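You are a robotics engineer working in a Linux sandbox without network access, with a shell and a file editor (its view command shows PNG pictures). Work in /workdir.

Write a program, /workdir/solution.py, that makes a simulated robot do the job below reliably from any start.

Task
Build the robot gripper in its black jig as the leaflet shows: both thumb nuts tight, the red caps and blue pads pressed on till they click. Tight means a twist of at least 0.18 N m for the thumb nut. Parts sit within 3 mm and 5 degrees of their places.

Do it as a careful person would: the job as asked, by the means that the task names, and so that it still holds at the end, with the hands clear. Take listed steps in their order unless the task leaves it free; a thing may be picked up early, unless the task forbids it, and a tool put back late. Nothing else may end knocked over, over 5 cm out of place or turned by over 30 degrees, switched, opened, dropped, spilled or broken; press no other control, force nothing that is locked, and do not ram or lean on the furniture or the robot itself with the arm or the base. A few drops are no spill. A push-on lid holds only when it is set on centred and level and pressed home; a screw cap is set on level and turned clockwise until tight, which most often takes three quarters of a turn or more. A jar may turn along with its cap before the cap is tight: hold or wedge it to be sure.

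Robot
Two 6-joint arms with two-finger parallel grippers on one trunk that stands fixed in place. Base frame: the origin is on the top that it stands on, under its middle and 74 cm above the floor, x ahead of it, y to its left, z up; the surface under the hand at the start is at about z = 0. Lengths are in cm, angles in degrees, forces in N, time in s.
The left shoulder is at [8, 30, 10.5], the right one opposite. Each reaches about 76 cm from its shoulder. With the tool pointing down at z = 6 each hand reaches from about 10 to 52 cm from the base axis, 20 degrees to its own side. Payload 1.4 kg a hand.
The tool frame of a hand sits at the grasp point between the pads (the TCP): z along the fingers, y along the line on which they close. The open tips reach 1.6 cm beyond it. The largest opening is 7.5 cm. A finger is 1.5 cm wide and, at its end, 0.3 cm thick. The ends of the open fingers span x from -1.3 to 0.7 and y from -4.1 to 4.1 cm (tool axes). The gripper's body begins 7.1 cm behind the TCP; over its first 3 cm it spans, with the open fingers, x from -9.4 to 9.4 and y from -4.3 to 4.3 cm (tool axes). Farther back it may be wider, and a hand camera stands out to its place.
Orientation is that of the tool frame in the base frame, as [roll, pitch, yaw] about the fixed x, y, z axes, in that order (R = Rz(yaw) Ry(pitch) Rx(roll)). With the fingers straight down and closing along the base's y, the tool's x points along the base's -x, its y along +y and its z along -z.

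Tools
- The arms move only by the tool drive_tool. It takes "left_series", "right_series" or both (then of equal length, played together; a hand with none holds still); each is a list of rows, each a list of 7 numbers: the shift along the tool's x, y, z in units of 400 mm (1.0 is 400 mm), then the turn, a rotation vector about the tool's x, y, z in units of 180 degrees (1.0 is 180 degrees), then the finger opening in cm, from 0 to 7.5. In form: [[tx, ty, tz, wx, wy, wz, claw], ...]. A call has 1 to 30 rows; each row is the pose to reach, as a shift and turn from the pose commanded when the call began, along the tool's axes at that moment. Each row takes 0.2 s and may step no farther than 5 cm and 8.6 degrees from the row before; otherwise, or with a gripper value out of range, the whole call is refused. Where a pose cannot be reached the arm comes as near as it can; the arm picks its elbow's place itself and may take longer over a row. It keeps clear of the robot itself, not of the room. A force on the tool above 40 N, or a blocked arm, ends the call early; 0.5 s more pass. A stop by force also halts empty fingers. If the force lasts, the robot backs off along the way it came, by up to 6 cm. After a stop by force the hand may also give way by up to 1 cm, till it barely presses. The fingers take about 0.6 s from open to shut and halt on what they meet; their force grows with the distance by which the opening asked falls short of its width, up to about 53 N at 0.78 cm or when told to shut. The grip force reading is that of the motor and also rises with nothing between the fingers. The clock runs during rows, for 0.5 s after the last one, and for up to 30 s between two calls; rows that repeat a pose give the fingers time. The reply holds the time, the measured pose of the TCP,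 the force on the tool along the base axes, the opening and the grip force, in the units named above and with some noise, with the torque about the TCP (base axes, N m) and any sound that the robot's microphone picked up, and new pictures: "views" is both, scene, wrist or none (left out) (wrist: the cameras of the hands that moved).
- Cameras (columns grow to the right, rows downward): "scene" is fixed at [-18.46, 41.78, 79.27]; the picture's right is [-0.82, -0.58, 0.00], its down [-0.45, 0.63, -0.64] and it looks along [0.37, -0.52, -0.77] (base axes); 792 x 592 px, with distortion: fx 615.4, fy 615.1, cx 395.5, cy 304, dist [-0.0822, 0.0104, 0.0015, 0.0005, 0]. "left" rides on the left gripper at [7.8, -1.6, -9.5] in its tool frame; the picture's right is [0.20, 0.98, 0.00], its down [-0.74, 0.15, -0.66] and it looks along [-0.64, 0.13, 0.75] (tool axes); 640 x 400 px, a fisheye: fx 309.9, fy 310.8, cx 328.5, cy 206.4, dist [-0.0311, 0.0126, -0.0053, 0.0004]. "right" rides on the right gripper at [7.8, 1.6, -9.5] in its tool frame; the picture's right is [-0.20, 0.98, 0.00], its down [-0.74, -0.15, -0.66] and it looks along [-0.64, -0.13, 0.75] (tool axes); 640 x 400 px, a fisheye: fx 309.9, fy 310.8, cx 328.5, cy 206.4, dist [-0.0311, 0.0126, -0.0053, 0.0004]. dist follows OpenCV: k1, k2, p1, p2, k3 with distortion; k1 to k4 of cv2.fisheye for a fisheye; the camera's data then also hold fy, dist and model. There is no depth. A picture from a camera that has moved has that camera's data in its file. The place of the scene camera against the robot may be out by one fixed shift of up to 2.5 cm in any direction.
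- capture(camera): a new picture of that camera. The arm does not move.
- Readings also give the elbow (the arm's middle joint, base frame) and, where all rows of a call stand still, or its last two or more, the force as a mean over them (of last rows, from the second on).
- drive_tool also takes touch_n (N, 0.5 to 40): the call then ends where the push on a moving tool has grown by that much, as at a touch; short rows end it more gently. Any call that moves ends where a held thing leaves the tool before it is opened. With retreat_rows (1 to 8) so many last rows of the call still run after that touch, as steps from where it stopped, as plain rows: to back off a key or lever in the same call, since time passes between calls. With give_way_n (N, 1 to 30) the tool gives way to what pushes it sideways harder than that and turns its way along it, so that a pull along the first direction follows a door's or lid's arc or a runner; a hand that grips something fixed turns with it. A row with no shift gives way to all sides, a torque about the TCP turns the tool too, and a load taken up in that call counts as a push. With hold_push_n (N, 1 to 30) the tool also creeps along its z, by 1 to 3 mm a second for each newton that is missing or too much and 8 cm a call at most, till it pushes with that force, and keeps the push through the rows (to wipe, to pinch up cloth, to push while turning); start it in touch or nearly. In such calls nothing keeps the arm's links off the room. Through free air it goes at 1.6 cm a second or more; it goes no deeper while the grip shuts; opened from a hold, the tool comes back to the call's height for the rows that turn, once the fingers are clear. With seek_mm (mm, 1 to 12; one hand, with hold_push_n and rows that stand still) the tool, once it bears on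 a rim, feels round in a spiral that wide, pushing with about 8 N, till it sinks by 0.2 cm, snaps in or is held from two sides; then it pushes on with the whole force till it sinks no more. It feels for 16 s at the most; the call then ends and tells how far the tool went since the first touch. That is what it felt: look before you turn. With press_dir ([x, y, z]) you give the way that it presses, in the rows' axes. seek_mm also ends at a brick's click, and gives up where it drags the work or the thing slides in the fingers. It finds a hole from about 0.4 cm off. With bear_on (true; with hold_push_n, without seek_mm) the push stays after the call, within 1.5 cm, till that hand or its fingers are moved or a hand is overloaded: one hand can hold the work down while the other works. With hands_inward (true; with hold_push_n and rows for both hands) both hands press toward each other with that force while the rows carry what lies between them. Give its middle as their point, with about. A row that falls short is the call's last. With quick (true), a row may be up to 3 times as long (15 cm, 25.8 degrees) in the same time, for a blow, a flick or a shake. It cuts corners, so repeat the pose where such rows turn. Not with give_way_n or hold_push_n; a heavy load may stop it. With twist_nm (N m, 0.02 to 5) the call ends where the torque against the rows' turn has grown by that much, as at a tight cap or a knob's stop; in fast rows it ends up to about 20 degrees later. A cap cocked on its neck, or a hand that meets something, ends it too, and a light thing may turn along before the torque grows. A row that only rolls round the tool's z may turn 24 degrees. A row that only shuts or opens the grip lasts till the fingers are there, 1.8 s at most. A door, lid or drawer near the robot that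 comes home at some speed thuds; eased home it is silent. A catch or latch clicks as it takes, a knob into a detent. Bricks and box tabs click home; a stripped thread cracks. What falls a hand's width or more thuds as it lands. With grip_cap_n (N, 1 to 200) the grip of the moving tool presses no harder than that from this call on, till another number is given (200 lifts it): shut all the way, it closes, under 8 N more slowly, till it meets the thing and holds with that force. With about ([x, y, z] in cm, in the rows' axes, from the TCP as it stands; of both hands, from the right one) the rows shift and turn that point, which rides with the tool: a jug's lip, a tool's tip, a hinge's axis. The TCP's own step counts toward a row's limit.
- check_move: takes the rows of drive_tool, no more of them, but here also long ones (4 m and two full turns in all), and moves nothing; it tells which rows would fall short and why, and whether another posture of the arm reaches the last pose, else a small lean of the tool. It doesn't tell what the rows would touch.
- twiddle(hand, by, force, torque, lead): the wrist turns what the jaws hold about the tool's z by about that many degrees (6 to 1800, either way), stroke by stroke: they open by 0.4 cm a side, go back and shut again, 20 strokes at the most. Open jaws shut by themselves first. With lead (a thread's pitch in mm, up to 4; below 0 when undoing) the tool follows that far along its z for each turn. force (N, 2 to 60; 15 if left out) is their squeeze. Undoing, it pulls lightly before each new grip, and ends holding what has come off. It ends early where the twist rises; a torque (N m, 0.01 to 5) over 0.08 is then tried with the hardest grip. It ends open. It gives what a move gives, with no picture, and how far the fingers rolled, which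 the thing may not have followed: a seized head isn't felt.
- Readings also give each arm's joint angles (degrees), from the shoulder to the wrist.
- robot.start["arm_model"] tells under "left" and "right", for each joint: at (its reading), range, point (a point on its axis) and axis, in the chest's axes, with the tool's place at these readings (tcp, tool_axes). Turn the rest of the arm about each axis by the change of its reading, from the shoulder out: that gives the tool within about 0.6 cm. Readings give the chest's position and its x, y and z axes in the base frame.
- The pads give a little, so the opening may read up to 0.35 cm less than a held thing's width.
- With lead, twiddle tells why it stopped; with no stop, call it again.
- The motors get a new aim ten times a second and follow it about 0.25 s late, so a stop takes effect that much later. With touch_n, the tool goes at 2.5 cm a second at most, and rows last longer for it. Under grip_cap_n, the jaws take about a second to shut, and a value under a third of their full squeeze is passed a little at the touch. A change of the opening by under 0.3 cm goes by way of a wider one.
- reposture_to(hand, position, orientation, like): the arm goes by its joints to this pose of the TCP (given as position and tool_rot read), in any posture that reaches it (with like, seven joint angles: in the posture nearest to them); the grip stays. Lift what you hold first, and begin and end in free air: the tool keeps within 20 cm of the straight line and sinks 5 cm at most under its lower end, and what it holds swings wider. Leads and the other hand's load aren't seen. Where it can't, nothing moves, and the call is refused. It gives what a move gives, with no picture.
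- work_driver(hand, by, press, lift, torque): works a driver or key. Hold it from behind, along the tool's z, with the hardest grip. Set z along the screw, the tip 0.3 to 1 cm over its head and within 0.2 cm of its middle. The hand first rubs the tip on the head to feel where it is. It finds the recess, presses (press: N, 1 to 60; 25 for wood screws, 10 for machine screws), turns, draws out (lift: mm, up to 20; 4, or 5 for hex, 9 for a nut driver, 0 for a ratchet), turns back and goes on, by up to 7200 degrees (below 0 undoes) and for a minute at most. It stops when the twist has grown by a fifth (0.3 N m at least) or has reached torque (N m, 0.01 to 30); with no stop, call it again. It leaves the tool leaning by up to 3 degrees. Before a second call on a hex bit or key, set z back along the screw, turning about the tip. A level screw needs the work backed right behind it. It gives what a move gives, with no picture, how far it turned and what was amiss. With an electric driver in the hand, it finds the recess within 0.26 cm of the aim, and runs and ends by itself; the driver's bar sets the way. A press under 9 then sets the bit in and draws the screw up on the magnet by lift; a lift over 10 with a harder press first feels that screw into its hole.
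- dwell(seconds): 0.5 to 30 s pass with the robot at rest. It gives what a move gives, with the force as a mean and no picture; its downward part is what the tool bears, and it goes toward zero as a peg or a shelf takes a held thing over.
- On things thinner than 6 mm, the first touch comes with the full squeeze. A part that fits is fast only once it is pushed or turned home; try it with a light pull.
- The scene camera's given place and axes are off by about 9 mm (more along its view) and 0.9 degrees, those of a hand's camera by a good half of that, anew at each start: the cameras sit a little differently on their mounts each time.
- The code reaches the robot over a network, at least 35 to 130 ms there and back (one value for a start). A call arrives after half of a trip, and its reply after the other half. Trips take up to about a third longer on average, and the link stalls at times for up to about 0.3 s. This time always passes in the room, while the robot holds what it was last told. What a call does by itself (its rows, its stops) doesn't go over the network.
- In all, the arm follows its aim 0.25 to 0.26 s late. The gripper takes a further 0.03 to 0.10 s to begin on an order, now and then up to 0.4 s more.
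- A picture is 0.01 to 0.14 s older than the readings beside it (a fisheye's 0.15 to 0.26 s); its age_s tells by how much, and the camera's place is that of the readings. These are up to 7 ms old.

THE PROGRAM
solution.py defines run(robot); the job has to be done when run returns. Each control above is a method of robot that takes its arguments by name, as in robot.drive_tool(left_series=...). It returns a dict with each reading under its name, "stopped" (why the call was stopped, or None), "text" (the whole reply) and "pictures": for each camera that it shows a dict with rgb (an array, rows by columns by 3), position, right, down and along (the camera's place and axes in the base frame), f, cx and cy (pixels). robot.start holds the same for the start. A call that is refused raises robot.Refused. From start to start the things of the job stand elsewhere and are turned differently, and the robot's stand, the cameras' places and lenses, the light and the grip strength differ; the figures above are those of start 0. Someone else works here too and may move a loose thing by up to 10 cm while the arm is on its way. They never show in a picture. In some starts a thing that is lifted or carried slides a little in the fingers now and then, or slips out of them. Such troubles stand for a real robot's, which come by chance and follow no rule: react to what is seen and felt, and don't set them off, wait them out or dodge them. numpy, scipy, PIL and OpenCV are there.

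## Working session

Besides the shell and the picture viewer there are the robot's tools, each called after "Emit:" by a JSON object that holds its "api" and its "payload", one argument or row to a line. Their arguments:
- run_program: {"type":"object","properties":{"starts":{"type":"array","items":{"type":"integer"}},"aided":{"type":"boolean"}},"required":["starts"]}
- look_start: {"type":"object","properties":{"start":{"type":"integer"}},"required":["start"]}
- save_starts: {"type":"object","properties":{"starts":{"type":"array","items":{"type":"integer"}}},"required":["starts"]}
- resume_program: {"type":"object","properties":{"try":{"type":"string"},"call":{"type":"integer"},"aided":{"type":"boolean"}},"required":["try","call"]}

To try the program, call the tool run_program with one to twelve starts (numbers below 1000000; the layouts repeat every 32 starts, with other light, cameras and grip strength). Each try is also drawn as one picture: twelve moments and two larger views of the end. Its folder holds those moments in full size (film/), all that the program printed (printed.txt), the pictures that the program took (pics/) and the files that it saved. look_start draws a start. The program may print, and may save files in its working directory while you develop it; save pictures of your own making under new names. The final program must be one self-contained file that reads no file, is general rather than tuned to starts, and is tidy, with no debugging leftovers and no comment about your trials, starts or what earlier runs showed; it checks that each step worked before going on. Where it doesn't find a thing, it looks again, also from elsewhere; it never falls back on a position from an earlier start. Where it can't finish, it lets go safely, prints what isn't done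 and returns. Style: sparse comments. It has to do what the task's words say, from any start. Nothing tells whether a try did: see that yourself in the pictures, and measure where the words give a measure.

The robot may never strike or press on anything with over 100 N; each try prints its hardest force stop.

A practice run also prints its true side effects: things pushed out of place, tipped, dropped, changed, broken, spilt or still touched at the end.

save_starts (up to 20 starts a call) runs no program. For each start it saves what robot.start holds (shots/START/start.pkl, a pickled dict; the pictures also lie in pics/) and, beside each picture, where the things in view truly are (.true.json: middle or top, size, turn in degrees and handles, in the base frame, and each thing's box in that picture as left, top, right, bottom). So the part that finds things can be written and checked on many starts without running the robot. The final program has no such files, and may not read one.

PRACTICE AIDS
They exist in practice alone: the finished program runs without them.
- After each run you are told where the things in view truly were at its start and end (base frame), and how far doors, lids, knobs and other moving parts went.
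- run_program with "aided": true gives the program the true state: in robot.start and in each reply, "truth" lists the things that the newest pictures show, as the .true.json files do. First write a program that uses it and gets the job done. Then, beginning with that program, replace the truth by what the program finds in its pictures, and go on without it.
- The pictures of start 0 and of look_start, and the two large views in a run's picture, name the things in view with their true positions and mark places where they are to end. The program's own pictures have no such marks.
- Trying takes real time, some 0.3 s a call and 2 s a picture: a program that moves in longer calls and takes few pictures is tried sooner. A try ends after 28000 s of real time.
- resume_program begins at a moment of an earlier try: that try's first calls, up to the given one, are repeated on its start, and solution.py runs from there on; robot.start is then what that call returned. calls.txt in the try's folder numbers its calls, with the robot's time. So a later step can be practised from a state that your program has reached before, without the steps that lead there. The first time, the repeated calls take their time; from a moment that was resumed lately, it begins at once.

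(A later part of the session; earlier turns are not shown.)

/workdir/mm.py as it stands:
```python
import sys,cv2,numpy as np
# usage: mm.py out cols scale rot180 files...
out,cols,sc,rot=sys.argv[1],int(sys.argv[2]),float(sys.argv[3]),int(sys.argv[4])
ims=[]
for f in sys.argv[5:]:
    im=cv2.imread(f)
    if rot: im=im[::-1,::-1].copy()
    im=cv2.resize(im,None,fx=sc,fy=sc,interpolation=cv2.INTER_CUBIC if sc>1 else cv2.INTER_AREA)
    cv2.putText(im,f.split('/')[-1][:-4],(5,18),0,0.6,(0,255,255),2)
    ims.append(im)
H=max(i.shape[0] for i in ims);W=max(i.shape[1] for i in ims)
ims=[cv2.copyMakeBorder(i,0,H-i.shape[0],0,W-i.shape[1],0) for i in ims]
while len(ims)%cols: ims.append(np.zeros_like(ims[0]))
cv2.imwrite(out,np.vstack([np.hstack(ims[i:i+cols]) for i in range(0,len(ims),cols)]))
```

Emit:
{"api": "run_program", "payload": {
  "starts": [0,32],
  "aided": true
}}

```text
start 0: the program ran to its end; ended at 150 s after 106 calls; force stops 0; side effects: none; picture: runs/005_start0/film.png
truly, at the start (base frame, cm): gripper palm middle [9.4, 13.1, 2.1], turned 44.0 degrees; left gripper finger middle [26.4, 23.7, 1.7], turned 3.0 degrees; right gripper finger middle [39.2, 14.1, 1.7], turned 82.0 degrees; pivot pin middle [32.9, -21.0, 2.1], turned -89.0 degrees; finger link middle [41.7, -19.3, 0.5], turned -41.0 degrees; pivot pin middle [32.9, -24.6, 2.1], turned -89.0 degrees; finger link middle [48.0, -30.5, 0.5], turned 68.0 degrees; pivot pin middle [33.0, -28.2, 2.1], turned -89.0 degrees; finger link middle [12.6, -20.8, 0.5], turned -104.0 degrees; pivot pin middle [33.0, -31.8, 2.1], turned -89.0 degrees; finger link middle [20.8, -35.2, 0.5], turned -111.0 degrees; palm cover middle [26.6, 5.0, 0.4], turned 176.0 degrees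; finger pad middle [24.0, -51.0, 1.0], turned -54.0 degrees; pin cap middle [25.7, -43.9, 0.7], turned -43.0 degrees; pin cap middle [29.8, -38.9, 0.7], turned 17.0 degrees; thumb nut middle [29.9, 14.8, 0.8], turned 170.0 degrees
truly, at the end (base frame, cm): gripper palm middle [9.4, 13.1, 2.1], turned 44.0 degrees; left gripper finger middle [26.4, 23.7, 1.7], turned 3.0 degrees; right gripper finger middle [39.2, 14.1, 1.7], turned 82.0 degrees; pivot pin middle [32.8, -22.8, 2.1], turned -92.0 degrees; finger link middle [41.7, -19.3, 0.5], turned -41.0 degrees; pivot pin middle [32.9, -26.4, 2.1], turned -88.0 degrees; finger link middle [48.0, -30.5, 0.5], turned 68.0 degrees; pivot pin middle [33.0, -30.0, 2.1], turned -88.0 degrees; finger link middle [12.6, -20.8, 0.5], turned -104.0 degrees; pivot pin middle [33.1, -33.6, 2.1], turned -88.0 degrees; finger link middle [20.8, -35.2, 0.5], turned -111.0 degrees; palm cover middle [33.6, 4.7, 0.4], turned 172.0 degrees; finger pad middle [24.0, -51.0, 1.0], turned -54.0 degrees; pin cap middle [25.7, -43.9, 0.7], turned -43.0 degrees; pin cap middle [29.8, -38.9, 0.7], turned 17.0 degrees; finger pad middle [40.7, -25.9, 1.0], turned 111.0 degrees
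cpus 2
view right [ 30. -10.  12.] None ['right hand out of reach, approached as far as the arm can: row 4 (row 4: joint 4 at its end (1 is at the shoulder); short by 0.9 cm and 1.0 degrees)']
view right [ 30. -10.  14.] None ['right hand out of reach, approached as far as the arm can: row 1 (row 1: joint 4 at its end (1 is at the shoulder); short by 0.7 cm and 5.0 degrees)']
29.99665117263794
view left [30. -7.  9.] None ['left hand out of reach, approached as far as the arm can: row 3 (row 3: joint 4 at its end (1 is at the shoulder); short by 0.8 cm and 1.0 degrees)']
96.85408210754395

start 32: the program ran to its end; ended at 155 s after 106 calls; force stops 0; side effects: none; picture: runs/005_start32/film.png
truly, at the start (base frame, cm): gripper palm middle [9.4, 13.1, 2.1], turned 44.0 degrees; left gripper finger middle [26.4, 23.7, 1.7], turned 3.0 degrees; right gripper finger middle [39.2, 14.1, 1.7], turned 82.0 degrees; pivot pin middle [32.9, -21.0, 2.1], turned -89.0 degrees; finger link middle [41.7, -19.3, 0.5], turned -41.0 degrees; pivot pin middle [32.9, -24.6, 2.1], turned -89.0 degrees; finger link middle [48.0, -30.5, 0.5], turned 68.0 degrees; pivot pin middle [33.0, -28.2, 2.1], turned -89.0 degrees; finger link middle [12.6, -20.8, 0.5], turned -104.0 degrees; pivot pin middle [33.0, -31.8, 2.1], turned -89.0 degrees; finger link middle [20.8, -35.2, 0.5], turned -111.0 degrees; palm cover middle [26.6, 5.0, 0.4], turned 176.0 degrees; thumb nut middle [14.0, 25.3, 0.8], turned 161.0 degrees; finger pad middle [24.0, -51.0, 1.0], turned -54.0 degrees; pin cap middle [25.7, -43.9, 0.7], turned -43.0 degrees; pin cap middle [29.8, -38.9, 0.7], turned 17.0 degrees
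truly, at the end (base frame, cm): gripper palm middle [9.4, 13.1, 2.1], turned 44.0 degrees; left gripper finger middle [26.4, 23.7, 1.7], turned 3.0 degrees; right gripper finger middle [39.2, 14.1, 1.7], turned 82.0 degrees; pivot pin middle [32.6, -23.8, 2.1], turned -84.0 degrees; finger link middle [41.7, -19.3, 0.5], turned -41.0 degrees; pivot pin middle [32.8, -27.5, 2.1], turned -87.0 degrees; finger link middle [48.0, -30.5, 0.5], turned 68.0 degrees; pivot pin middle [33.0, -31.1, 2.1], turned -87.0 degrees; finger link middle [12.6, -20.8, 0.5], turned -104.0 degrees; pivot pin middle [33.1, -34.7, 2.1], turned -87.0 degrees; finger link middle [20.8, -35.2, 0.5], turned -111.0 degrees; palm cover middle [32.8, 4.6, 0.4], turned 177.0 degrees; thumb nut middle [14.0, 25.3, 0.8], turned 161.0 degrees; finger pad middle [24.0, -51.0, 1.0], turned -54.0 degrees; pin cap middle [25.7, -43.9, 0.7], turned -43.0 degrees; pin cap middle [29.8, -38.9, 0.7], turned 17.0 degrees
cpus 2
view right [ 30. -10.  12.] None ['right hand out of reach, approached as far as the arm can: row 4 (row 4: joint 4 at its end (1 is at the shoulder); short by 1.4 cm and 2.0 degrees)']
view right [ 30. -10.  14.] None ['right hand out of reach, approached as far as the arm can: row 1 (row 1: joint 4 at its end (1 is at the shoulder); short by 0.7 cm and 5.0 degrees)']
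29.521528720855713
view left [30. -7.  9.] None ['left hand out of reach, approached as far as the arm can: row 3 (row 3: joint 4 at its end (1 is at the shoulder); short by 0.7 cm and 1.0 degrees)']
96.72508764266968
```

View /workdir/runs/005_start0/film.png

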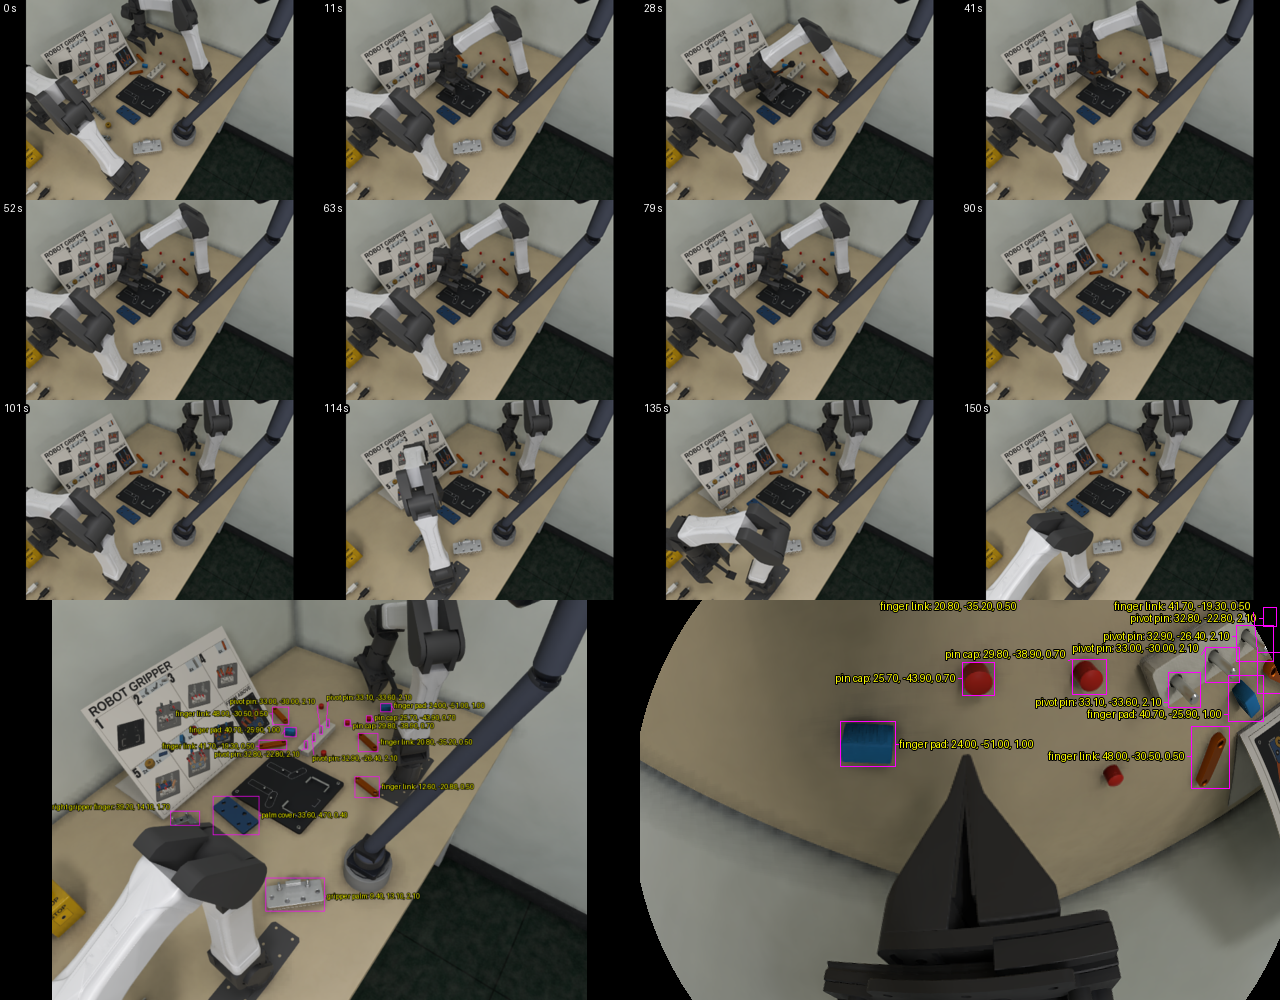

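```bash
cd /workdir; cat > t1.py <<'E'
import pickle,numpy as np
from scipy.spatial.transform import Rotation as Rot
np.set_printoptions(precision=2,suppress=True,linewidth=200)
st,log=pickle.load(open('runs/005_start0/log.pkl','rb'))
def fk(m,q):
    T=np.eye(4)
    for i in range(7):
        if i==2: continue
        a=np.array(m['axis'][i]);a/=np.linalg.norm(a);p=np.array(m['point'][i])+[0,0,10.5]
        R=Rot.from_rotvec(a*np.radians(q[i]-m['at'][i])).as_matrix()
        A=np.eye(4);A[:3,:3]=R;A[:3,3]=p-R@p;T=T@A
    M=np.eye(4);M[:3,:3]=np.array(m['tool_axes']).T;M[:3,3]=np.array(m['tcp'])+[0,0,10.5]
    return T@M
for k,(tag,h,(pc,Rc),r) in enumerate(log[:70]):
    T=fk(st['arm_model'][h],r[h+'_joint angles'])
    R=Rot.from_euler('xyz',r[h+'_tool_rot'],degrees=True);Rm=R.as_matrix()
    s=''
    if r.get('pictures'): 
        p=r['pictures'][h];s=Rm.T@(p['position']-r[h+'_position'])
    print(k,tag,pc,'err',np.array(r[h+'_position'])-pc,(R*Rc.inv()).as_rotvec(degrees=True).round(1),'fk',T[:3,3]-r[h+'_position'],s,r[h+'_contact_force'])
for h in ['left','right']:
    m=st['arm_model'][h]
    T=np.eye(4)
    for i in range(7):
        if i==2: continue
        a=np.array(m['axis'][i]);a/=np.linalg.norm(a);p=np.array(m['point'][i])+[0,0,10.5]
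        print(i,T[:3,:3]@a,T[:3,:3]@p+T[:3,3])
        R=Rot.from_rotvec(a*np.radians([0,0,0,90,90,90,0][i]-m['at'][i])).as_matrix()
        A=np.eye(4);A[:3,:3]=R;A[:3,3]=p-R@p;T=T@A
    print(fk(m,[0,0,0,90,90,90,0]))
E
python3 t1.py
```

```text
0 rep [30. 35. 11.] err [ 0.02 -0.07 -0.07] [-0.2  0.7  0. ] fk [-0.01 -0.01 -0.02]  [3.8, -1.3, 2.2]
1 rep [ 32. -20.  11.] err [ 0.08  0.09 -0.05] [0.1 0.3 0.2] fk [ 0.01  0.04 -0.02]  [5.4, 1.2, 3.0]
2 view [ 30. -10.  12.] err [ 0.15 -1.11 -0.3 ] [ 0.1 -1.6 -0. ] fk [-0.01 -0.   -0.02] [ 7.8   1.44 -9.39] [-0.4, -0.5, -0.7]
3 view [ 30. -10.  14.] err [ 0.15 -1.11 -2.29] [  0.1 -16.7  -0. ] fk [-0.01 -0.    0.02] [ 7.79  1.44 -9.39] [-0.7, -0.3, 0.3]
4 view [ 26. -10.   7.] err [ 2.28 -1.13 -3.19] [ -0.2 -16.4  -0. ] fk [ 0.02 -0.   -0.02] [ 7.78  1.47 -9.37] [1.2, 0.9, 0.7]
5 view [ 34. -10.   7.] err [ 1.68 -0.77 -0.77] [  0.5 -16.5  -0.4] fk [0.01 0.01 0.02] [ 7.79  1.46 -9.39] [-5.6, -2.0, -0.7]
6 view [ 26. -10.   5.] err [ 3.53 -0.72 -2.47] [  0.9 -18.   -0.5] fk [0.   0.04 0.  ] [ 7.85  1.45 -9.38] [2.0, -0.4, 2.8]
7 view [32. -6.  5.] err [-0.54 -3.27 -1.88] [ -5.2 -10.2   2. ] fk [-0.02 -0.03  0.  ] [ 7.85  1.46 -9.36] [-5.6, -3.6, 1.1]
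8 view [ 32. -14.   5.] err [ 2.55 -0.72 -1.61] [ -0.2 -16.1  -0.2] fk [-0.04  0.02  0.01] [ 7.86  1.47 -9.42] [3.8, 3.3, 0.3]
9 view [ 30. -10.  10.] err [ 1.23 -0.96 -2.  ] [  0.5 -16.4  -0.6] fk [ 0.   -0.   -0.02] [ 7.91  1.55 -9.36] [-0.6, -1.3, -1.5]
10 view [ 30. -10.   7.] err [ 2.06 -0.8  -1.7 ] [  0.  -16.5  -0.2] fk [0.02 0.   0.01] [ 7.93  1.49 -9.38] [2.6, 1.9, 1.0]
11 view [ 30. -10.  10.] err [ 1.23 -0.84 -2.24] [  0.1 -15.8  -0.5] fk [ 0.01  0.   -0.  ] [ 7.92  1.66 -9.35] [1.2, 1.5, -0.4]
12 view [ 27. -10.   5.] err [ 2.96 -0.76 -1.74] [ -0.3 -17.2  -0.1] fk [ 0.03 -0.01 -0.01] [ 7.96  1.64 -9.42] [-0.6, 0.7, 6.6]
13 view [ 30. -10.  10.] err [ 1.25 -0.82 -2.22] [  0.7 -16.3  -0.4] fk [-0.   -0.02  0.  ] [ 7.87  1.76 -9.39] [-0.5, 0.1, 0.2]
14 view [ 27. -10.   5.] err [ 2.78 -0.8  -2.24] [ -0.2 -16.6   0. ] fk [-0.03 -0.   -0.03] [ 7.82  1.79 -9.4 ] [-1.5, 1.9, 3.4]
15 view [ 30. -10.   8.] err [ 1.71 -0.84 -1.97] [  0.4 -16.3   0.3] fk [-0.   -0.03 -0.03] [ 7.91  1.66 -9.32] [-0.4, -1.2, -0.1]
16 view [ 30. -10.  12.] err [ 0.67 -0.89 -2.32] [ -0.3 -16.2   0.2] fk [-0.02  0.01 -0.01] [ 7.81  1.45 -9.35] [1.9, 0.8, 0.0]
17 view [ 30. -10.  10.] err [ 1.28 -0.93 -2.16] [ -0.2 -15.9   0.2] fk [-0.01  0.02 -0.  ] [ 7.74  1.46 -9.42] [0.1, 0.7, -0.2]
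18 view [ 30. -10.   7.] err [ 2.05 -0.89 -2.03] [  0.3 -16.    0.1] fk [-0.   -0.    0.01] [ 7.64  1.5  -9.4 ] [0.9, 0.8, 0.2]
19 view [ 30. -10.   8.] err [ 1.8  -0.85 -1.96] [  0.  -16.7  -0.1] fk [-0.04 -0.02 -0.04] [ 7.74  1.46 -9.35] [0.5, 1.1, 0.3]
20 view [ 30. -10.  10.] err [ 1.06 -0.97 -2.33] [ -0.1 -15.7  -0.4] fk [ 0.01 -0.    0.02] [ 7.81  1.45 -9.38] [0.5, -0.2, -0.5]
21 step [ 30. -10.   6.] err [ 2.35 -0.78 -2.04] [  0.3 -15.8  -0.3] fk [-0.03 -0.02 -0.02] [ 7.9   1.48 -9.37] [1.6, 0.5, -0.8]
22 step [ 30.1 -10.    6. ] err [ 2.27 -0.8  -2.03] [  0.3 -15.8  -0.3] fk [-0.    0.03  0.02]  [0.9, 0.3, 0.6]
23 step [ 30.2 -10.    6. ] err [ 2.18 -0.81 -2.03] [  0.3 -15.8  -0.2] fk [-0.01  0.04  0.02]  [0.2, 0.1, -0.7]
24 step [ 30.3 -10.    6. ] err [ 2.09 -0.78 -2.02] [  0.3 -15.9  -0.3] fk [ 0.06 -0.01  0.05] [ 7.89  1.47 -9.42] [-1.0, -0.2, -1.1]
25 step [ 30.4 -10.    6. ] err [ 2.13 -0.82 -1.95] [  0.4 -15.9  -0.2] fk [-0.01  0.   -0.03]  [-0.7, -0.2, -0.4]
26 step [ 30.5 -10.    6. ] err [ 2.1  -0.79 -1.87] [  0.5 -16.   -0.2] fk [ 0.01  0.04 -0.02]  [-0.9, -0.4, -1.8]
27 step [ 30.6 -10.    6. ] err [ 2.18 -0.75 -1.79] [  0.6 -16.2  -0.1] fk [-0.04  0.01 -0.01] [ 7.94  1.52 -9.4 ] [-0.9, -0.4, 0.5]
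28 step [ 30.5 -10.    6. ] err [ 2.26 -0.72 -1.79] [  0.6 -16.2   0. ] fk [-0.06  0.03 -0.01]  [0.0, -0.3, -0.6]
29 step [ 30.4 -10.    6. ] err [ 2.34 -0.72 -1.8 ] [  0.6 -16.2   0. ] fk [-0.04  0.03 -0.  ]  [0.4, 0.3, 0.3]
30 step [ 30.3 -10.    6. ] err [ 2.37 -0.68 -1.8 ] [  0.6 -16.2   0.1] fk [-0.03  0.01 -0.  ] [ 7.9   1.54 -9.4 ] [0.6, -0.6, -0.1]
31 step [ 30.2 -10.    6. ] err [ 2.36 -0.74 -1.89] [  0.4 -16.    0.1] fk [-0.02 -0.01 -0.04]  [0.1, 0.3, 1.0]
32 step [ 30.1 -10.    6. ] err [ 2.25 -0.85 -2.11] [  0.3 -15.8   0.2] fk [0.01 0.03 0.02]  [0.7, 0.0, 0.2]
33 step [ 30. -10.   6.] err [ 2.35 -0.85 -2.11] [  0.3 -15.8   0.2] fk [0.01 0.03 0.02] [ 7.87  1.48 -9.39] [0.6, 0.7, -0.1]
34 step [ 29.9 -10.    6. ] err [ 2.34 -0.91 -2.11] [  0.2 -15.7   0.2] fk [ 0.    0.   -0.01]  [1.7, 1.0, 0.2]
35 step [ 29.8 -10.    6. ] err [ 2.44 -0.91 -2.12] [  0.2 -15.7   0.2] fk [ 0.  0. -0.]  [1.7, 0.6, -0.8]
36 step [ 29.7 -10.    6. ] err [ 2.3  -0.88 -2.14] [  0.2 -15.7   0.2] fk [-0.01  0.01  0.  ] [ 7.91  1.48 -9.39] [-0.5, -1.0, -0.8]
37 step [ 30. -10.   6.] err [ 2.18 -0.88 -2.05] [  0.4 -15.9   0. ] fk [-0.    0.01 -0.01] [ 7.89  1.49 -9.42] [-2.1, -1.3, -0.5]
38 step [30.  -9.9  6. ] err [ 2.12 -0.92 -2.02] [  0.4 -15.9   0.1] fk [0.03 0.01 0.01]  [0.1, -0.2, -0.7]
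39 step [30.  -9.8  6. ] err [ 2.26 -0.87 -1.94] [  0.5 -16.    0.1] fk [-0.02  0.    0.01]  [-0.5, -1.5, 0.2]
40 step [30.  -9.7  6. ] err [ 2.25 -0.96 -1.93] [  0.5 -16.    0.1] fk [-0.01 -0.    0.  ] [ 7.93  1.47 -9.41] [-0.1, -1.1, -0.1]
41 step [30.  -9.6  6. ] err [ 2.3  -0.89 -1.88] [  0.6 -16.1   0.1] fk [-0.03 -0.03 -0.02]  [-0.4, -1.9, -0.3]
42 step [30.  -9.5  6. ] err [ 2.28 -0.87 -1.86] [  0.7 -16.2   0.1] fk [-0.01  0.02 -0.01]  [-0.4, -1.1, -0.1]
43 step [30.  -9.4  6. ] err [ 2.35 -0.93 -1.84] [  0.7 -16.2   0.1] fk [-0.03  0.02  0.  ] [ 7.91  1.5  -9.4 ] [-0.4, 0.1, -0.1]
44 step [30.  -9.5  6. ] err [ 2.37 -0.86 -1.85] [  0.7 -16.2   0.1] fk [-0.02  0.    0.01]  [-0.1, 0.4, -0.1]
45 step [30.  -9.6  6. ] err [ 2.38 -0.78 -1.84] [  0.7 -16.2   0.1] fk [-0.03  0.02  0.  ]  [-0.4, 0.6, -0.4]
46 step [30.  -9.7  6. ] err [ 2.4  -0.72 -1.86] [  0.7 -16.2   0. ] fk [ 0.02 -0.03  0.02] [ 7.9   1.47 -9.41] [-0.8, 0.4, 0.3]
47 step [30.  -9.8  6. ] err [ 2.42 -0.66 -1.85] [  0.7 -16.2  -0.1] fk [0.   0.   0.01]  [-0.4, -0.1, -0.8]
48 step [30.  -9.9  6. ] err [ 2.33 -0.67 -1.97] [  0.5 -16.   -0.1] fk [-0.    0.03  0.  ]  [1.2, 0.6, 0.8]
49 step [ 30. -10.   6.] err [ 2.33 -0.57 -1.96] [  0.5 -16.   -0.1] fk [ 0.03 -0.01 -0.01] [ 7.9  1.5 -9.4] [0.8, 0.8, -0.7]
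50 step [ 30.  -10.1   6. ] err [ 2.29 -0.64 -1.95] [  0.4 -15.9  -0.1] fk [-0.01  0.   -0.04]  [1.3, 0.9, 0.4]
51 step [ 30.  -10.2   6. ] err [ 2.27 -0.59 -2.01] [  0.4 -15.9  -0.1] fk [ 0.   -0.03 -0.01]  [1.6, 1.1, 0.6]
52 step [ 30.  -10.3   6. ] err [ 2.24 -0.73 -2.16] [  0.2 -15.8   0. ] fk [-0.03 -0.01  0.02] [ 7.9   1.49 -9.42] [0.3, 1.6, 0.3]
53 step [ 30. -10.   6.] err [ 2.18 -0.92 -2.12] [  0.3 -15.9   0.1] fk [0.01 0.01 0.02] [ 7.89  1.51 -9.42] [-1.0, -0.1, -0.9]
54 step [ 30.  -10.    6.1] err [ 2.18 -0.91 -2.22] [  0.3 -15.9   0.1] fk [0.01 0.   0.02]  [0.0, 0.5, -0.7]
55 step [ 30.  -10.    6.2] err [ 2.14 -0.96 -2.29] [  0.2 -15.7   0.1] fk [-0.02  0.   -0.01]  [0.1, 0.0, -1.4]
56 step [ 30.  -10.    6.3] err [ 2.14 -0.95 -2.4 ] [  0.2 -15.7   0.1] fk [-0.02 -0.01 -0.  ] [ 7.91  1.5  -9.41] [0.3, 0.4, -0.5]
57 step [ 30.  -10.    6.4] err [ 2.11 -0.94 -2.32] [  0.2 -15.7   0.1] fk [ 0.02 -0.01 -0.01]  [0.8, 0.0, -0.5]
58 step [ 30.  -10.    6.5] err [ 2.08 -0.96 -2.37] [  0.2 -15.7   0.2] fk [ 0.02 -0.01 -0.  ]  [0.1, -0.7, -1.7]
59 step [ 30.  -10.    6.6] err [ 2.18 -0.87 -2.26] [  0.3 -15.8   0.2] fk [ 0.01 -0.03 -0.  ] [ 7.93  1.48 -9.41] [0.8, -0.3, 0.0]
60 step [ 30.  -10.    6.5] err [ 2.18 -0.86 -2.13] [  0.3 -15.9   0.2] fk [-0.06 -0.02 -0.02]  [1.5, 0.6, 0.3]
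61 step [ 30.  -10.    6.4] err [ 2.18 -0.85 -2.04] [  0.3 -15.8   0.2] fk [-0.06 -0.03 -0.01]  [0.1, 0.1, 0.2]
62 step [ 30.  -10.    6.3] err [ 2.26 -0.86 -1.96] [  0.3 -16.    0.1] fk [-0.04 -0.02  0.01] [ 7.93  1.47 -9.42] [-0.3, -0.5, -0.4]
63 step [ 30.  -10.    6.2] err [ 2.26 -0.81 -1.86] [  0.4 -16.    0.1] fk [-0.01 -0.04  0.01]  [0.5, -0.5, 0.3]
64 step [ 30.  -10.    6.1] err [ 2.27 -0.78 -1.81] [  0.5 -16.1   0.1] fk [0.01 0.02 0.02]  [0.8, 0.2, 0.2]
65 step [ 30. -10.   6.] err [ 2.37 -0.7  -1.76] [  0.6 -16.3   0.1] fk [-0.01  0.01 -0.02] [ 7.9   1.47 -9.4 ] [0.7, -0.7, 0.2]
66 step [ 30.  -10.    5.9] err [ 2.5  -0.81 -1.71] [  0.6 -16.3  -0.1] fk [-0.02 -0.   -0.03]  [-4.0, -1.8, 0.5]
67 step [ 30.  -10.    5.8] err [ 2.36 -0.69 -1.72] [  0.6 -16.3   0.1] fk [-0.    0.01 -0.  ]  [-0.6, 1.0, 1.0]
68 step [ 30.  -10.    5.7] err [ 2.45 -0.71 -1.67] [  0.6 -16.3   0. ] fk [0.   0.02 0.  ] [ 7.92  1.46 -9.38] [0.3, 0.9, 0.3]
69 go [ 25. -45.  11.] err [ 1.08 -0.61 -3.74] [ -0.1 -16.3  -0.1] fk [-0.   -0.01  0.02]  [-1.1, 1.4, -0.4]
0 [ 0.  0. -1.] [ 6.   30.    6.41]
1 [-0.  1.  0.] [ 8.  30.  10.5]
3 [-0.  1. -0.] [ 8.  30.  36.9]
4 [-0.  1. -0.] [32.5  30.   42.91]
5 [ 1.  0. -0.] [36.45 30.   35.51]
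6 [-0. -0.  1.] [32.5  30.01 31.98]
[[-1.   -0.    0.   28.1 ]
 [-0.    1.    0.   30.  ]
 [-0.   -0.   -1.   18.88]
 [ 0.    0.    0.    1.  ]]
0 [0. 0. 1.] [  6.   -30.     6.41]
1 [0. 1. 0.] [  8.   -29.99  10.5 ]
3 [ 0.  1. -0.] [  8.  -30.   36.9]
4 [ 0.  1. -0.] [ 32.5 -30.   42.9]
5 [-1.  0.  0.] [ 36.45 -30.    35.51]
6 [-0.  0. -1.] [ 32.5  -30.    31.97]
[[ -1.     0.    -0.    28.1 ]
 [ -0.     1.     0.   -30.  ]
 [  0.     0.    -1.    18.87]
 [  0.     0.     0.     1.  ]]
```

```bash
cd /workdir
cd runs/005_start0/pics; ls | grep png | tr '\n' ' '; python3 /workdir/mm.py /workdir/v/a.png 3 1 1 003_right.png 005_right.png 006_right.png 007_right.png 010_right.png 012_right.png 014_right.png 018_right.png 019_right.png $(ls *_left.png | sed -n '2p;4p;7p')
```

```text
000_left.png 000_right.png 000_scene.png 003_right.png 004_right.png 005_right.png 007_right.png 008_right.png 009_right.png 011_right.png 012_right.png 013_right.png 015_right.png 016_right.png 017_right.png 019_right.png 020_right.png 022_right.png 023_right.png 025_right.png 026_right.png 027_right.png 029_right.png 032_right.png 036_right.png 039_right.png 043_right.png 046_right.png 047_right.png 051_right.png 054_right.png 058_right.png 061_right.png 065_right.png 066_right.png 070_right.png 073_right.png 077_right.png 080_right.png 084_right.png 086_right.png 089_right.png 091_right.png 094_right.png 096_right.png 099_right.png 101_right.png 104_right.png 106_right.png 109_left.png 110_left.png 111_left.png 112_left.png 114_left.png 115_left.png 117_left.png 121_left.png 123_left.png 126_left.png 128_left.png 130_left.png [ WARN:0@0.034] global loadsave.cpp:275 findDecoder imread_('006_right.png'): can't open/read file: check file path/integrity
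Traceback (most recent call last):
  File "/workdir/mm.py", line 7, in <module>
    if rot: im=im[::-1,::-1].copy()
               ~~^^^^^^^^^^^
TypeError: 'NoneType' object is not subscriptable
```

View /workdir/v/a.png

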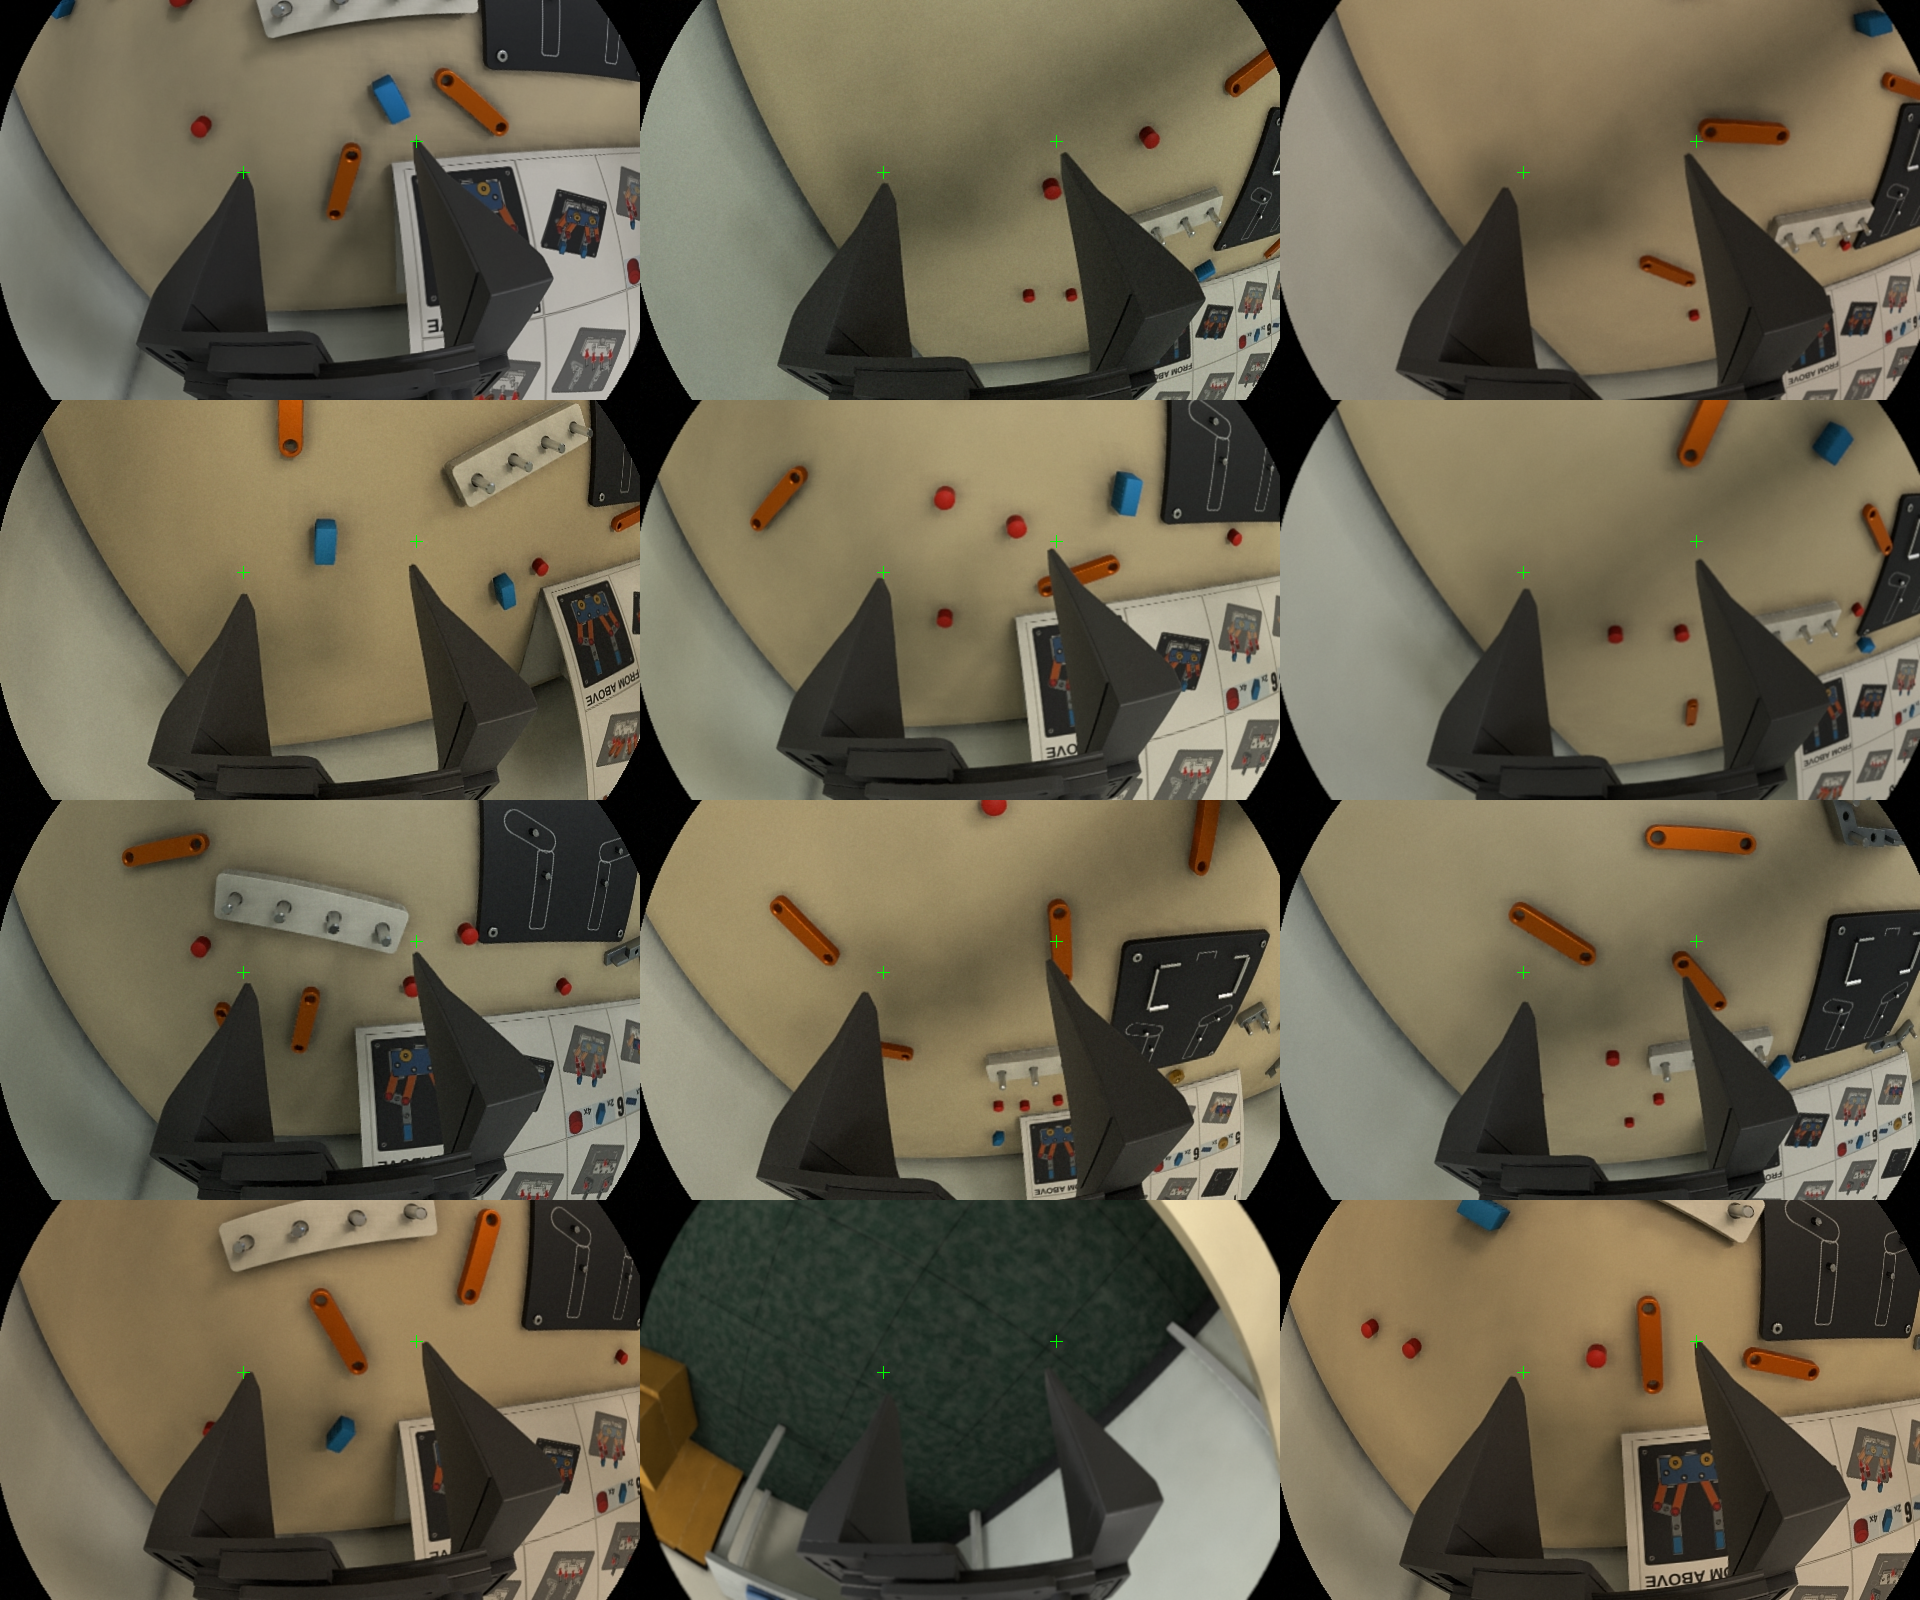

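```bash
mkdir -p /workdir/src /workdir/exp; cd /workdir; cat > src/a_geom.py <<'E'
import cv2
import numpy as np
from scipy import ndimage
from scipy.spatial.transform import Rotation

rad, deg, norm = np.radians, np.degrees, np.linalg.norm


# ---------------------------------------------------------------- poses (cm, degrees)

def shift(x=0.0, y=0.0, z=0.0):
    T = np.eye(4)
    T[:3, 3] = x, y, z
    return T


def turn(axis, angle):
    c, s = np.cos(rad(angle)), np.sin(rad(angle))
    i, j = (axis + 1) % 3, (axis + 2) % 3
    T = np.eye(4)
    T[i, i], T[i, j], T[j, i], T[j, j] = c, -s, s, c
    return T


def flat(x, y, yaw=0.0, z=0.0):
    return shift(x, y, z) @ turn(2, yaw)


def inv(T):
    out = np.eye(4)
    out[:3, :3] = T[:3, :3].T
    out[:3, 3] = -T[:3, :3].T @ T[:3, 3]
    return out


def apply(T, points):
    return np.asarray(points, float) @ T[:3, :3].T + T[:3, 3]


def from_vec(v):
    T = np.eye(4)
    T[:3, :3] = cv2.Rodrigues(rad(np.asarray(v[3:6], float)))[0]
    T[:3, 3] = v[:3]
    return T


def to_vec(T):
    return np.r_[T[:3, 3], Rotation.from_matrix(T[:3, :3]).as_rotvec(degrees=True)]


def yaw_of(T):
    return deg(np.arctan2(T[1, 0], T[0, 0]))


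def tilt_of(T):
    return deg(np.arccos(min(1.0, abs(T[2, 2]))))


def wrap(angle, period=360.0):
    return (angle + period / 2) % period - period / 2


def heading(angle):
    return np.array([np.cos(rad(angle)), np.sin(rad(angle))])


DOWN = turn(1, 180)


def tool_pose(p, yaw, pitch=0.0, roll=0.0):
    """Fingers down; the camera looks towards `yaw`, and `pitch` swings the fingers that way."""
    return shift(*p) @ turn(2, yaw) @ turn(1, -pitch) @ turn(0, roll) @ DOWN


# ---------------------------------------------------------------- arm kinematics

UPPER, FORE, WRIST, HAND = 26.4, (24.5, 6.0), 7.4, (4.4, 0.0, 16.63)


class Chain:
    """One arm's links. Joints: azimuth, shoulder, elbow, wrist pitch, wrist lean, roll."""

    def __init__(self, side):
        self.side = side
        self.base = np.array([6.0, 30.0 * side, 10.5])
        swing = sorted((148.0 * side, -173.0 * side))
        self.low = np.array([swing[0], -88, 2, -88, -88, -118.0])
        self.high = np.array([swing[1], 118, 175, 88, 88, 118.0])

    def joints(self, reading):
        q, s = reading, self.side
        return np.array([-s * q[0], q[1], q[3], q[4], s * (q[5] - 90), s * q[6]])

    def frames(self, q):
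        f1 = shift(*self.base) @ turn(2, q[0])
        f2 = f1 @ shift(2) @ turn(1, q[1])
        f3 = f2 @ shift(z=UPPER) @ turn(1, q[2] - 90)
        f4 = f3 @ shift(FORE[0], 0, FORE[1]) @ turn(1, q[3] - 90)
        f5 = f4 @ shift(z=-WRIST) @ turn(0, q[4])
        f6 = f5 @ turn(2, q[5])
        return f1, f2, f3, f4, f5, f6, f6 @ DOWN @ shift(*HAND)

    def fk(self, q):
        return self.frames(q)[-1]

    def polar(self, T):
        """Azimuth, radius and height of the wrist, and the tool's pitch, lean and roll."""
        p = T[:3, 3] - T[:3, :3] @ HAND - self.base
        azimuth = deg(np.arctan2(p[1], p[0]))
        R = turn(2, -azimuth) @ T @ DOWN
        return np.array([azimuth, np.hypot(p[0], p[1]), p[2], deg(np.arctan2(R[0, 2], R[2, 2])),
                         -deg(np.arcsin(np.clip(R[1, 2], -1, 1))), deg(np.arctan2(R[1, 0], R[1, 1]))])

    def from_polar(self, c):
        return (shift(*self.base) @ turn(2, c[0]) @ shift(c[1], 0, c[2]) @ turn(1, c[3])
                @ turn(0, c[4]) @ turn(2, c[5]) @ DOWN @ shift(*HAND))

    def ik(self, T):
        azimuth, r, z, pitch, lean, roll = self.polar(T)
        r, z = r - 2 + WRIST * np.sin(rad(pitch)), z + WRIST * np.cos(rad(pitch))
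        fore, d = np.hypot(*FORE), np.hypot(r, z)
        if not 5 < d < UPPER + fore:
            return None
        shoulder = deg(np.arctan2(r, z) - np.arccos((UPPER ** 2 + d * d - fore ** 2) / (2 * UPPER * d)))
        bend = 180 - deg(np.arccos((UPPER ** 2 + fore ** 2 - d * d) / (2 * UPPER * fore)))
        elbow = bend + deg(np.arctan2(FORE[1], FORE[0]))
        return np.array([azimuth, shoulder, elbow, pitch + 180 - shoulder - elbow, lean, roll])

    def slack(self, T):
        """Degrees left to the nearest joint limit or to a stretched elbow."""
        q = self.ik(T)
        if q is None:
            return -90.0
        return min((q - self.low).min(), (self.high - q).min(), q[2] - 26)
E
cat > exp/mini.py <<'E'
import pickle,time
class Mini:
    def __init__(s,robot):
        s.robot=robot;s.log=[];s.ch={'left':Chain(1),'right':Chain(-1)};s.last=robot.start
        s.cmd={h:s.pose(h) for h in s.ch};s.g={'left':7.5,'right':7.5}
    def pose(s,h):
        T=shift(*s.last[h+'_position']);T[:3,:3]=Rotation.from_euler('xyz',s.last[h+'_tool_rot'],degrees=True).as_matrix();return T
    def play(s,h,poses,pic=False,tag='',g=None,**kw):
        if g is not None: s.g[h]=g
        while poses:
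            part,poses=poses[:28],poses[28:]
            rows=[[*(v[:3]/40),*(v[3:]/180),s.g[h]] for v in [to_vec(inv(s.cmd[h])@T) for T in part]]
            r=s.robot.drive_tool(**{h+'_series':rows},views='wrist' if pic and not poses else 'none',**kw)
            s.last=r;s.cmd[h]=part[-1]
            if 'out of reach' in r['text'] or r['stopped']:
                print(tag,h,r['stopped'],[l for l in r['text'].split('\n') if 'reach' in l]);s.cmd[h]=s.pose(h);poses=[]
        s.log.append((tag,h,s.cmd[h],dict(r)))
        return r
    def path(s,h,A,B,v=3.5,w=7):
        c=s.ch[h];a,b=c.polar(A),c.polar(B);n=1
        while True:
            P=[c.from_polar(a+(b-a)*k/n) for k in range(n+1)]
            d=np.array([to_vec(inv(P[k])@P[k+1]) for k in range(n)])
            if norm(d[:,:3],axis=1).max()<v and norm(d[:,3:],axis=1).max()<w: return P[1:]
            n+=1
    def go(s,h,T,pic=False,tag='',g=None,hold=0):
        P=s.path(h,s.cmd[h],T)
        if min(s.ch[h].slack(x) for x in P)<1.5: print('skip',tag,h,T[:3,3],s.ch[h].ik(T));return None
        return s.play(h,P+[T]*(2 if pic else hold),pic,tag,g)
    def save(s): pickle.dump((s.robot.start,s.log),open('log.pkl','wb'))
E
cat > exp/e1.py <<'E'
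def run(robot):
    m=Mini(robot);rng=np.random.default_rng(1)
    J=np.array([33,-1,0.])
    for h,sg in (('right',-1),('left',1)):
        c=m.ch[h]
        az=deg(np.arctan2(J[1]-c.base[1],J[0]-6))
        m.go(h,tool_pose([30,sg*20,11],az))
        n=0
        while n<26:
            yaw=az+rng.uniform(-110,110);pitch=rng.uniform(-30,5);roll=rng.uniform(-15,15)
            p=J+[*rng.uniform(-5,5,2),rng.uniform(6,14)]
            p[:2]-=heading(yaw)*rng.uniform(0,3)
            T=tool_pose(p,yaw,pitch,roll)
            if c.slack(T)<4 or min(c.slack(x) for x in m.path(h,m.cmd[h],T))<3: continue
            if max(apply(T,[[9,0,-9],[-9,0,-9],[0,5,-9],[0,-5,-9],[-9,0,-25]])[:,0])>50: continue
            m.go(h,T,pic=True,tag='view');n+=1
        T0=tool_pose(J+[0,0,6],az+20*sg)
        m.go(h,T0)
        for k in range(10):
            T=shift(*rng.uniform(-.3,.3,3))@T0
            q=c.ik(T);qa=c.ik(shift(z=1.5)@T);dq=qa-q;dq[[0,4,5]]=[1,1.5,2]
            rows=[c.fk(q+dq*f) for f in (1,1,.75,.5,.25,0,0,0)]
            m.play(h,rows,pic=k%2==0,tag='same')
        for k in range(10):
            T=shift(*rng.uniform(-.3,.3,3))@T0
            q=c.ik(T);dq=np.array([.8,.8,-1.2,1.5,1.5,2])*rng.choice([-1,1])
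            rows=[c.fk(q+dq*f) for f in (1,1,-.8,-.8,.6,.6,-.45,-.45,.3,.3,-.2,-.2,.1,.1,0,0,0)]
            m.play(h,rows,pic=k%2==0,tag='dither')
        m.go(h,tool_pose([30,sg*20,11],az))
        m.go(h,tool_pose([22,sg*48,11],sg*40,-5))
        for g in [7.5,5,3,1.5,0]:
            m.go(h,m.cmd[h],g=g,hold=4);m.go(h,m.cmd[h],pic=True,tag='grip')
        m.go(h,m.cmd[h],g=7.5,hold=4)
    m.save()
E
cat src/a_geom.py exp/mini.py exp/e1.py > solution.py
python3 - <<'E'
import pickle
from solution import *
st,log=pickle.load(open('runs/005_start0/log.pkl','rb'))
for tag,h,_,r in log[::12]:
    c=Chain(1 if h=='left' else -1);q=c.joints(r[h+'_joint angles'])
    T=c.fk(q);print(T[:3,3]-r[h+'_position'],abs(c.ik(T)-q).max(),abs(c.from_polar(c.polar(T))-T).max())
E
```

```text
[-0.00582843 -0.00807852 -0.0285827 ] 1.4210854715202004e-14 3.552713678800501e-15
[ 0.0284002  -0.00509312 -0.00560623] 1.4210854715202004e-14 5.329070518200751e-15
[ 0.06228865 -0.00017188  0.05215472] 2.1316282072803006e-14 1.7763568394002505e-15
[-0.00937477  0.01102908  0.00497854] 1.4210854715202004e-14 7.105427357601002e-15
[-0.00068254  0.03821246  0.00546724] 1.7763568394002505e-14 8.881784197001252e-15
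[-0.05455752 -0.01926543 -0.02189441] 4.973799150320701e-14 7.105427357601002e-15
[-0.00663687 -0.00626945  0.01050206] 1.0658141036401503e-14 3.552713678800501e-15
[-0.00364584  0.00247499 -0.03891382] 1.865174681370263e-14 3.552713678800501e-15
[-0.01888644  0.00431996  0.02098176] 4.263256414560601e-14 7.105427357601002e-15
```

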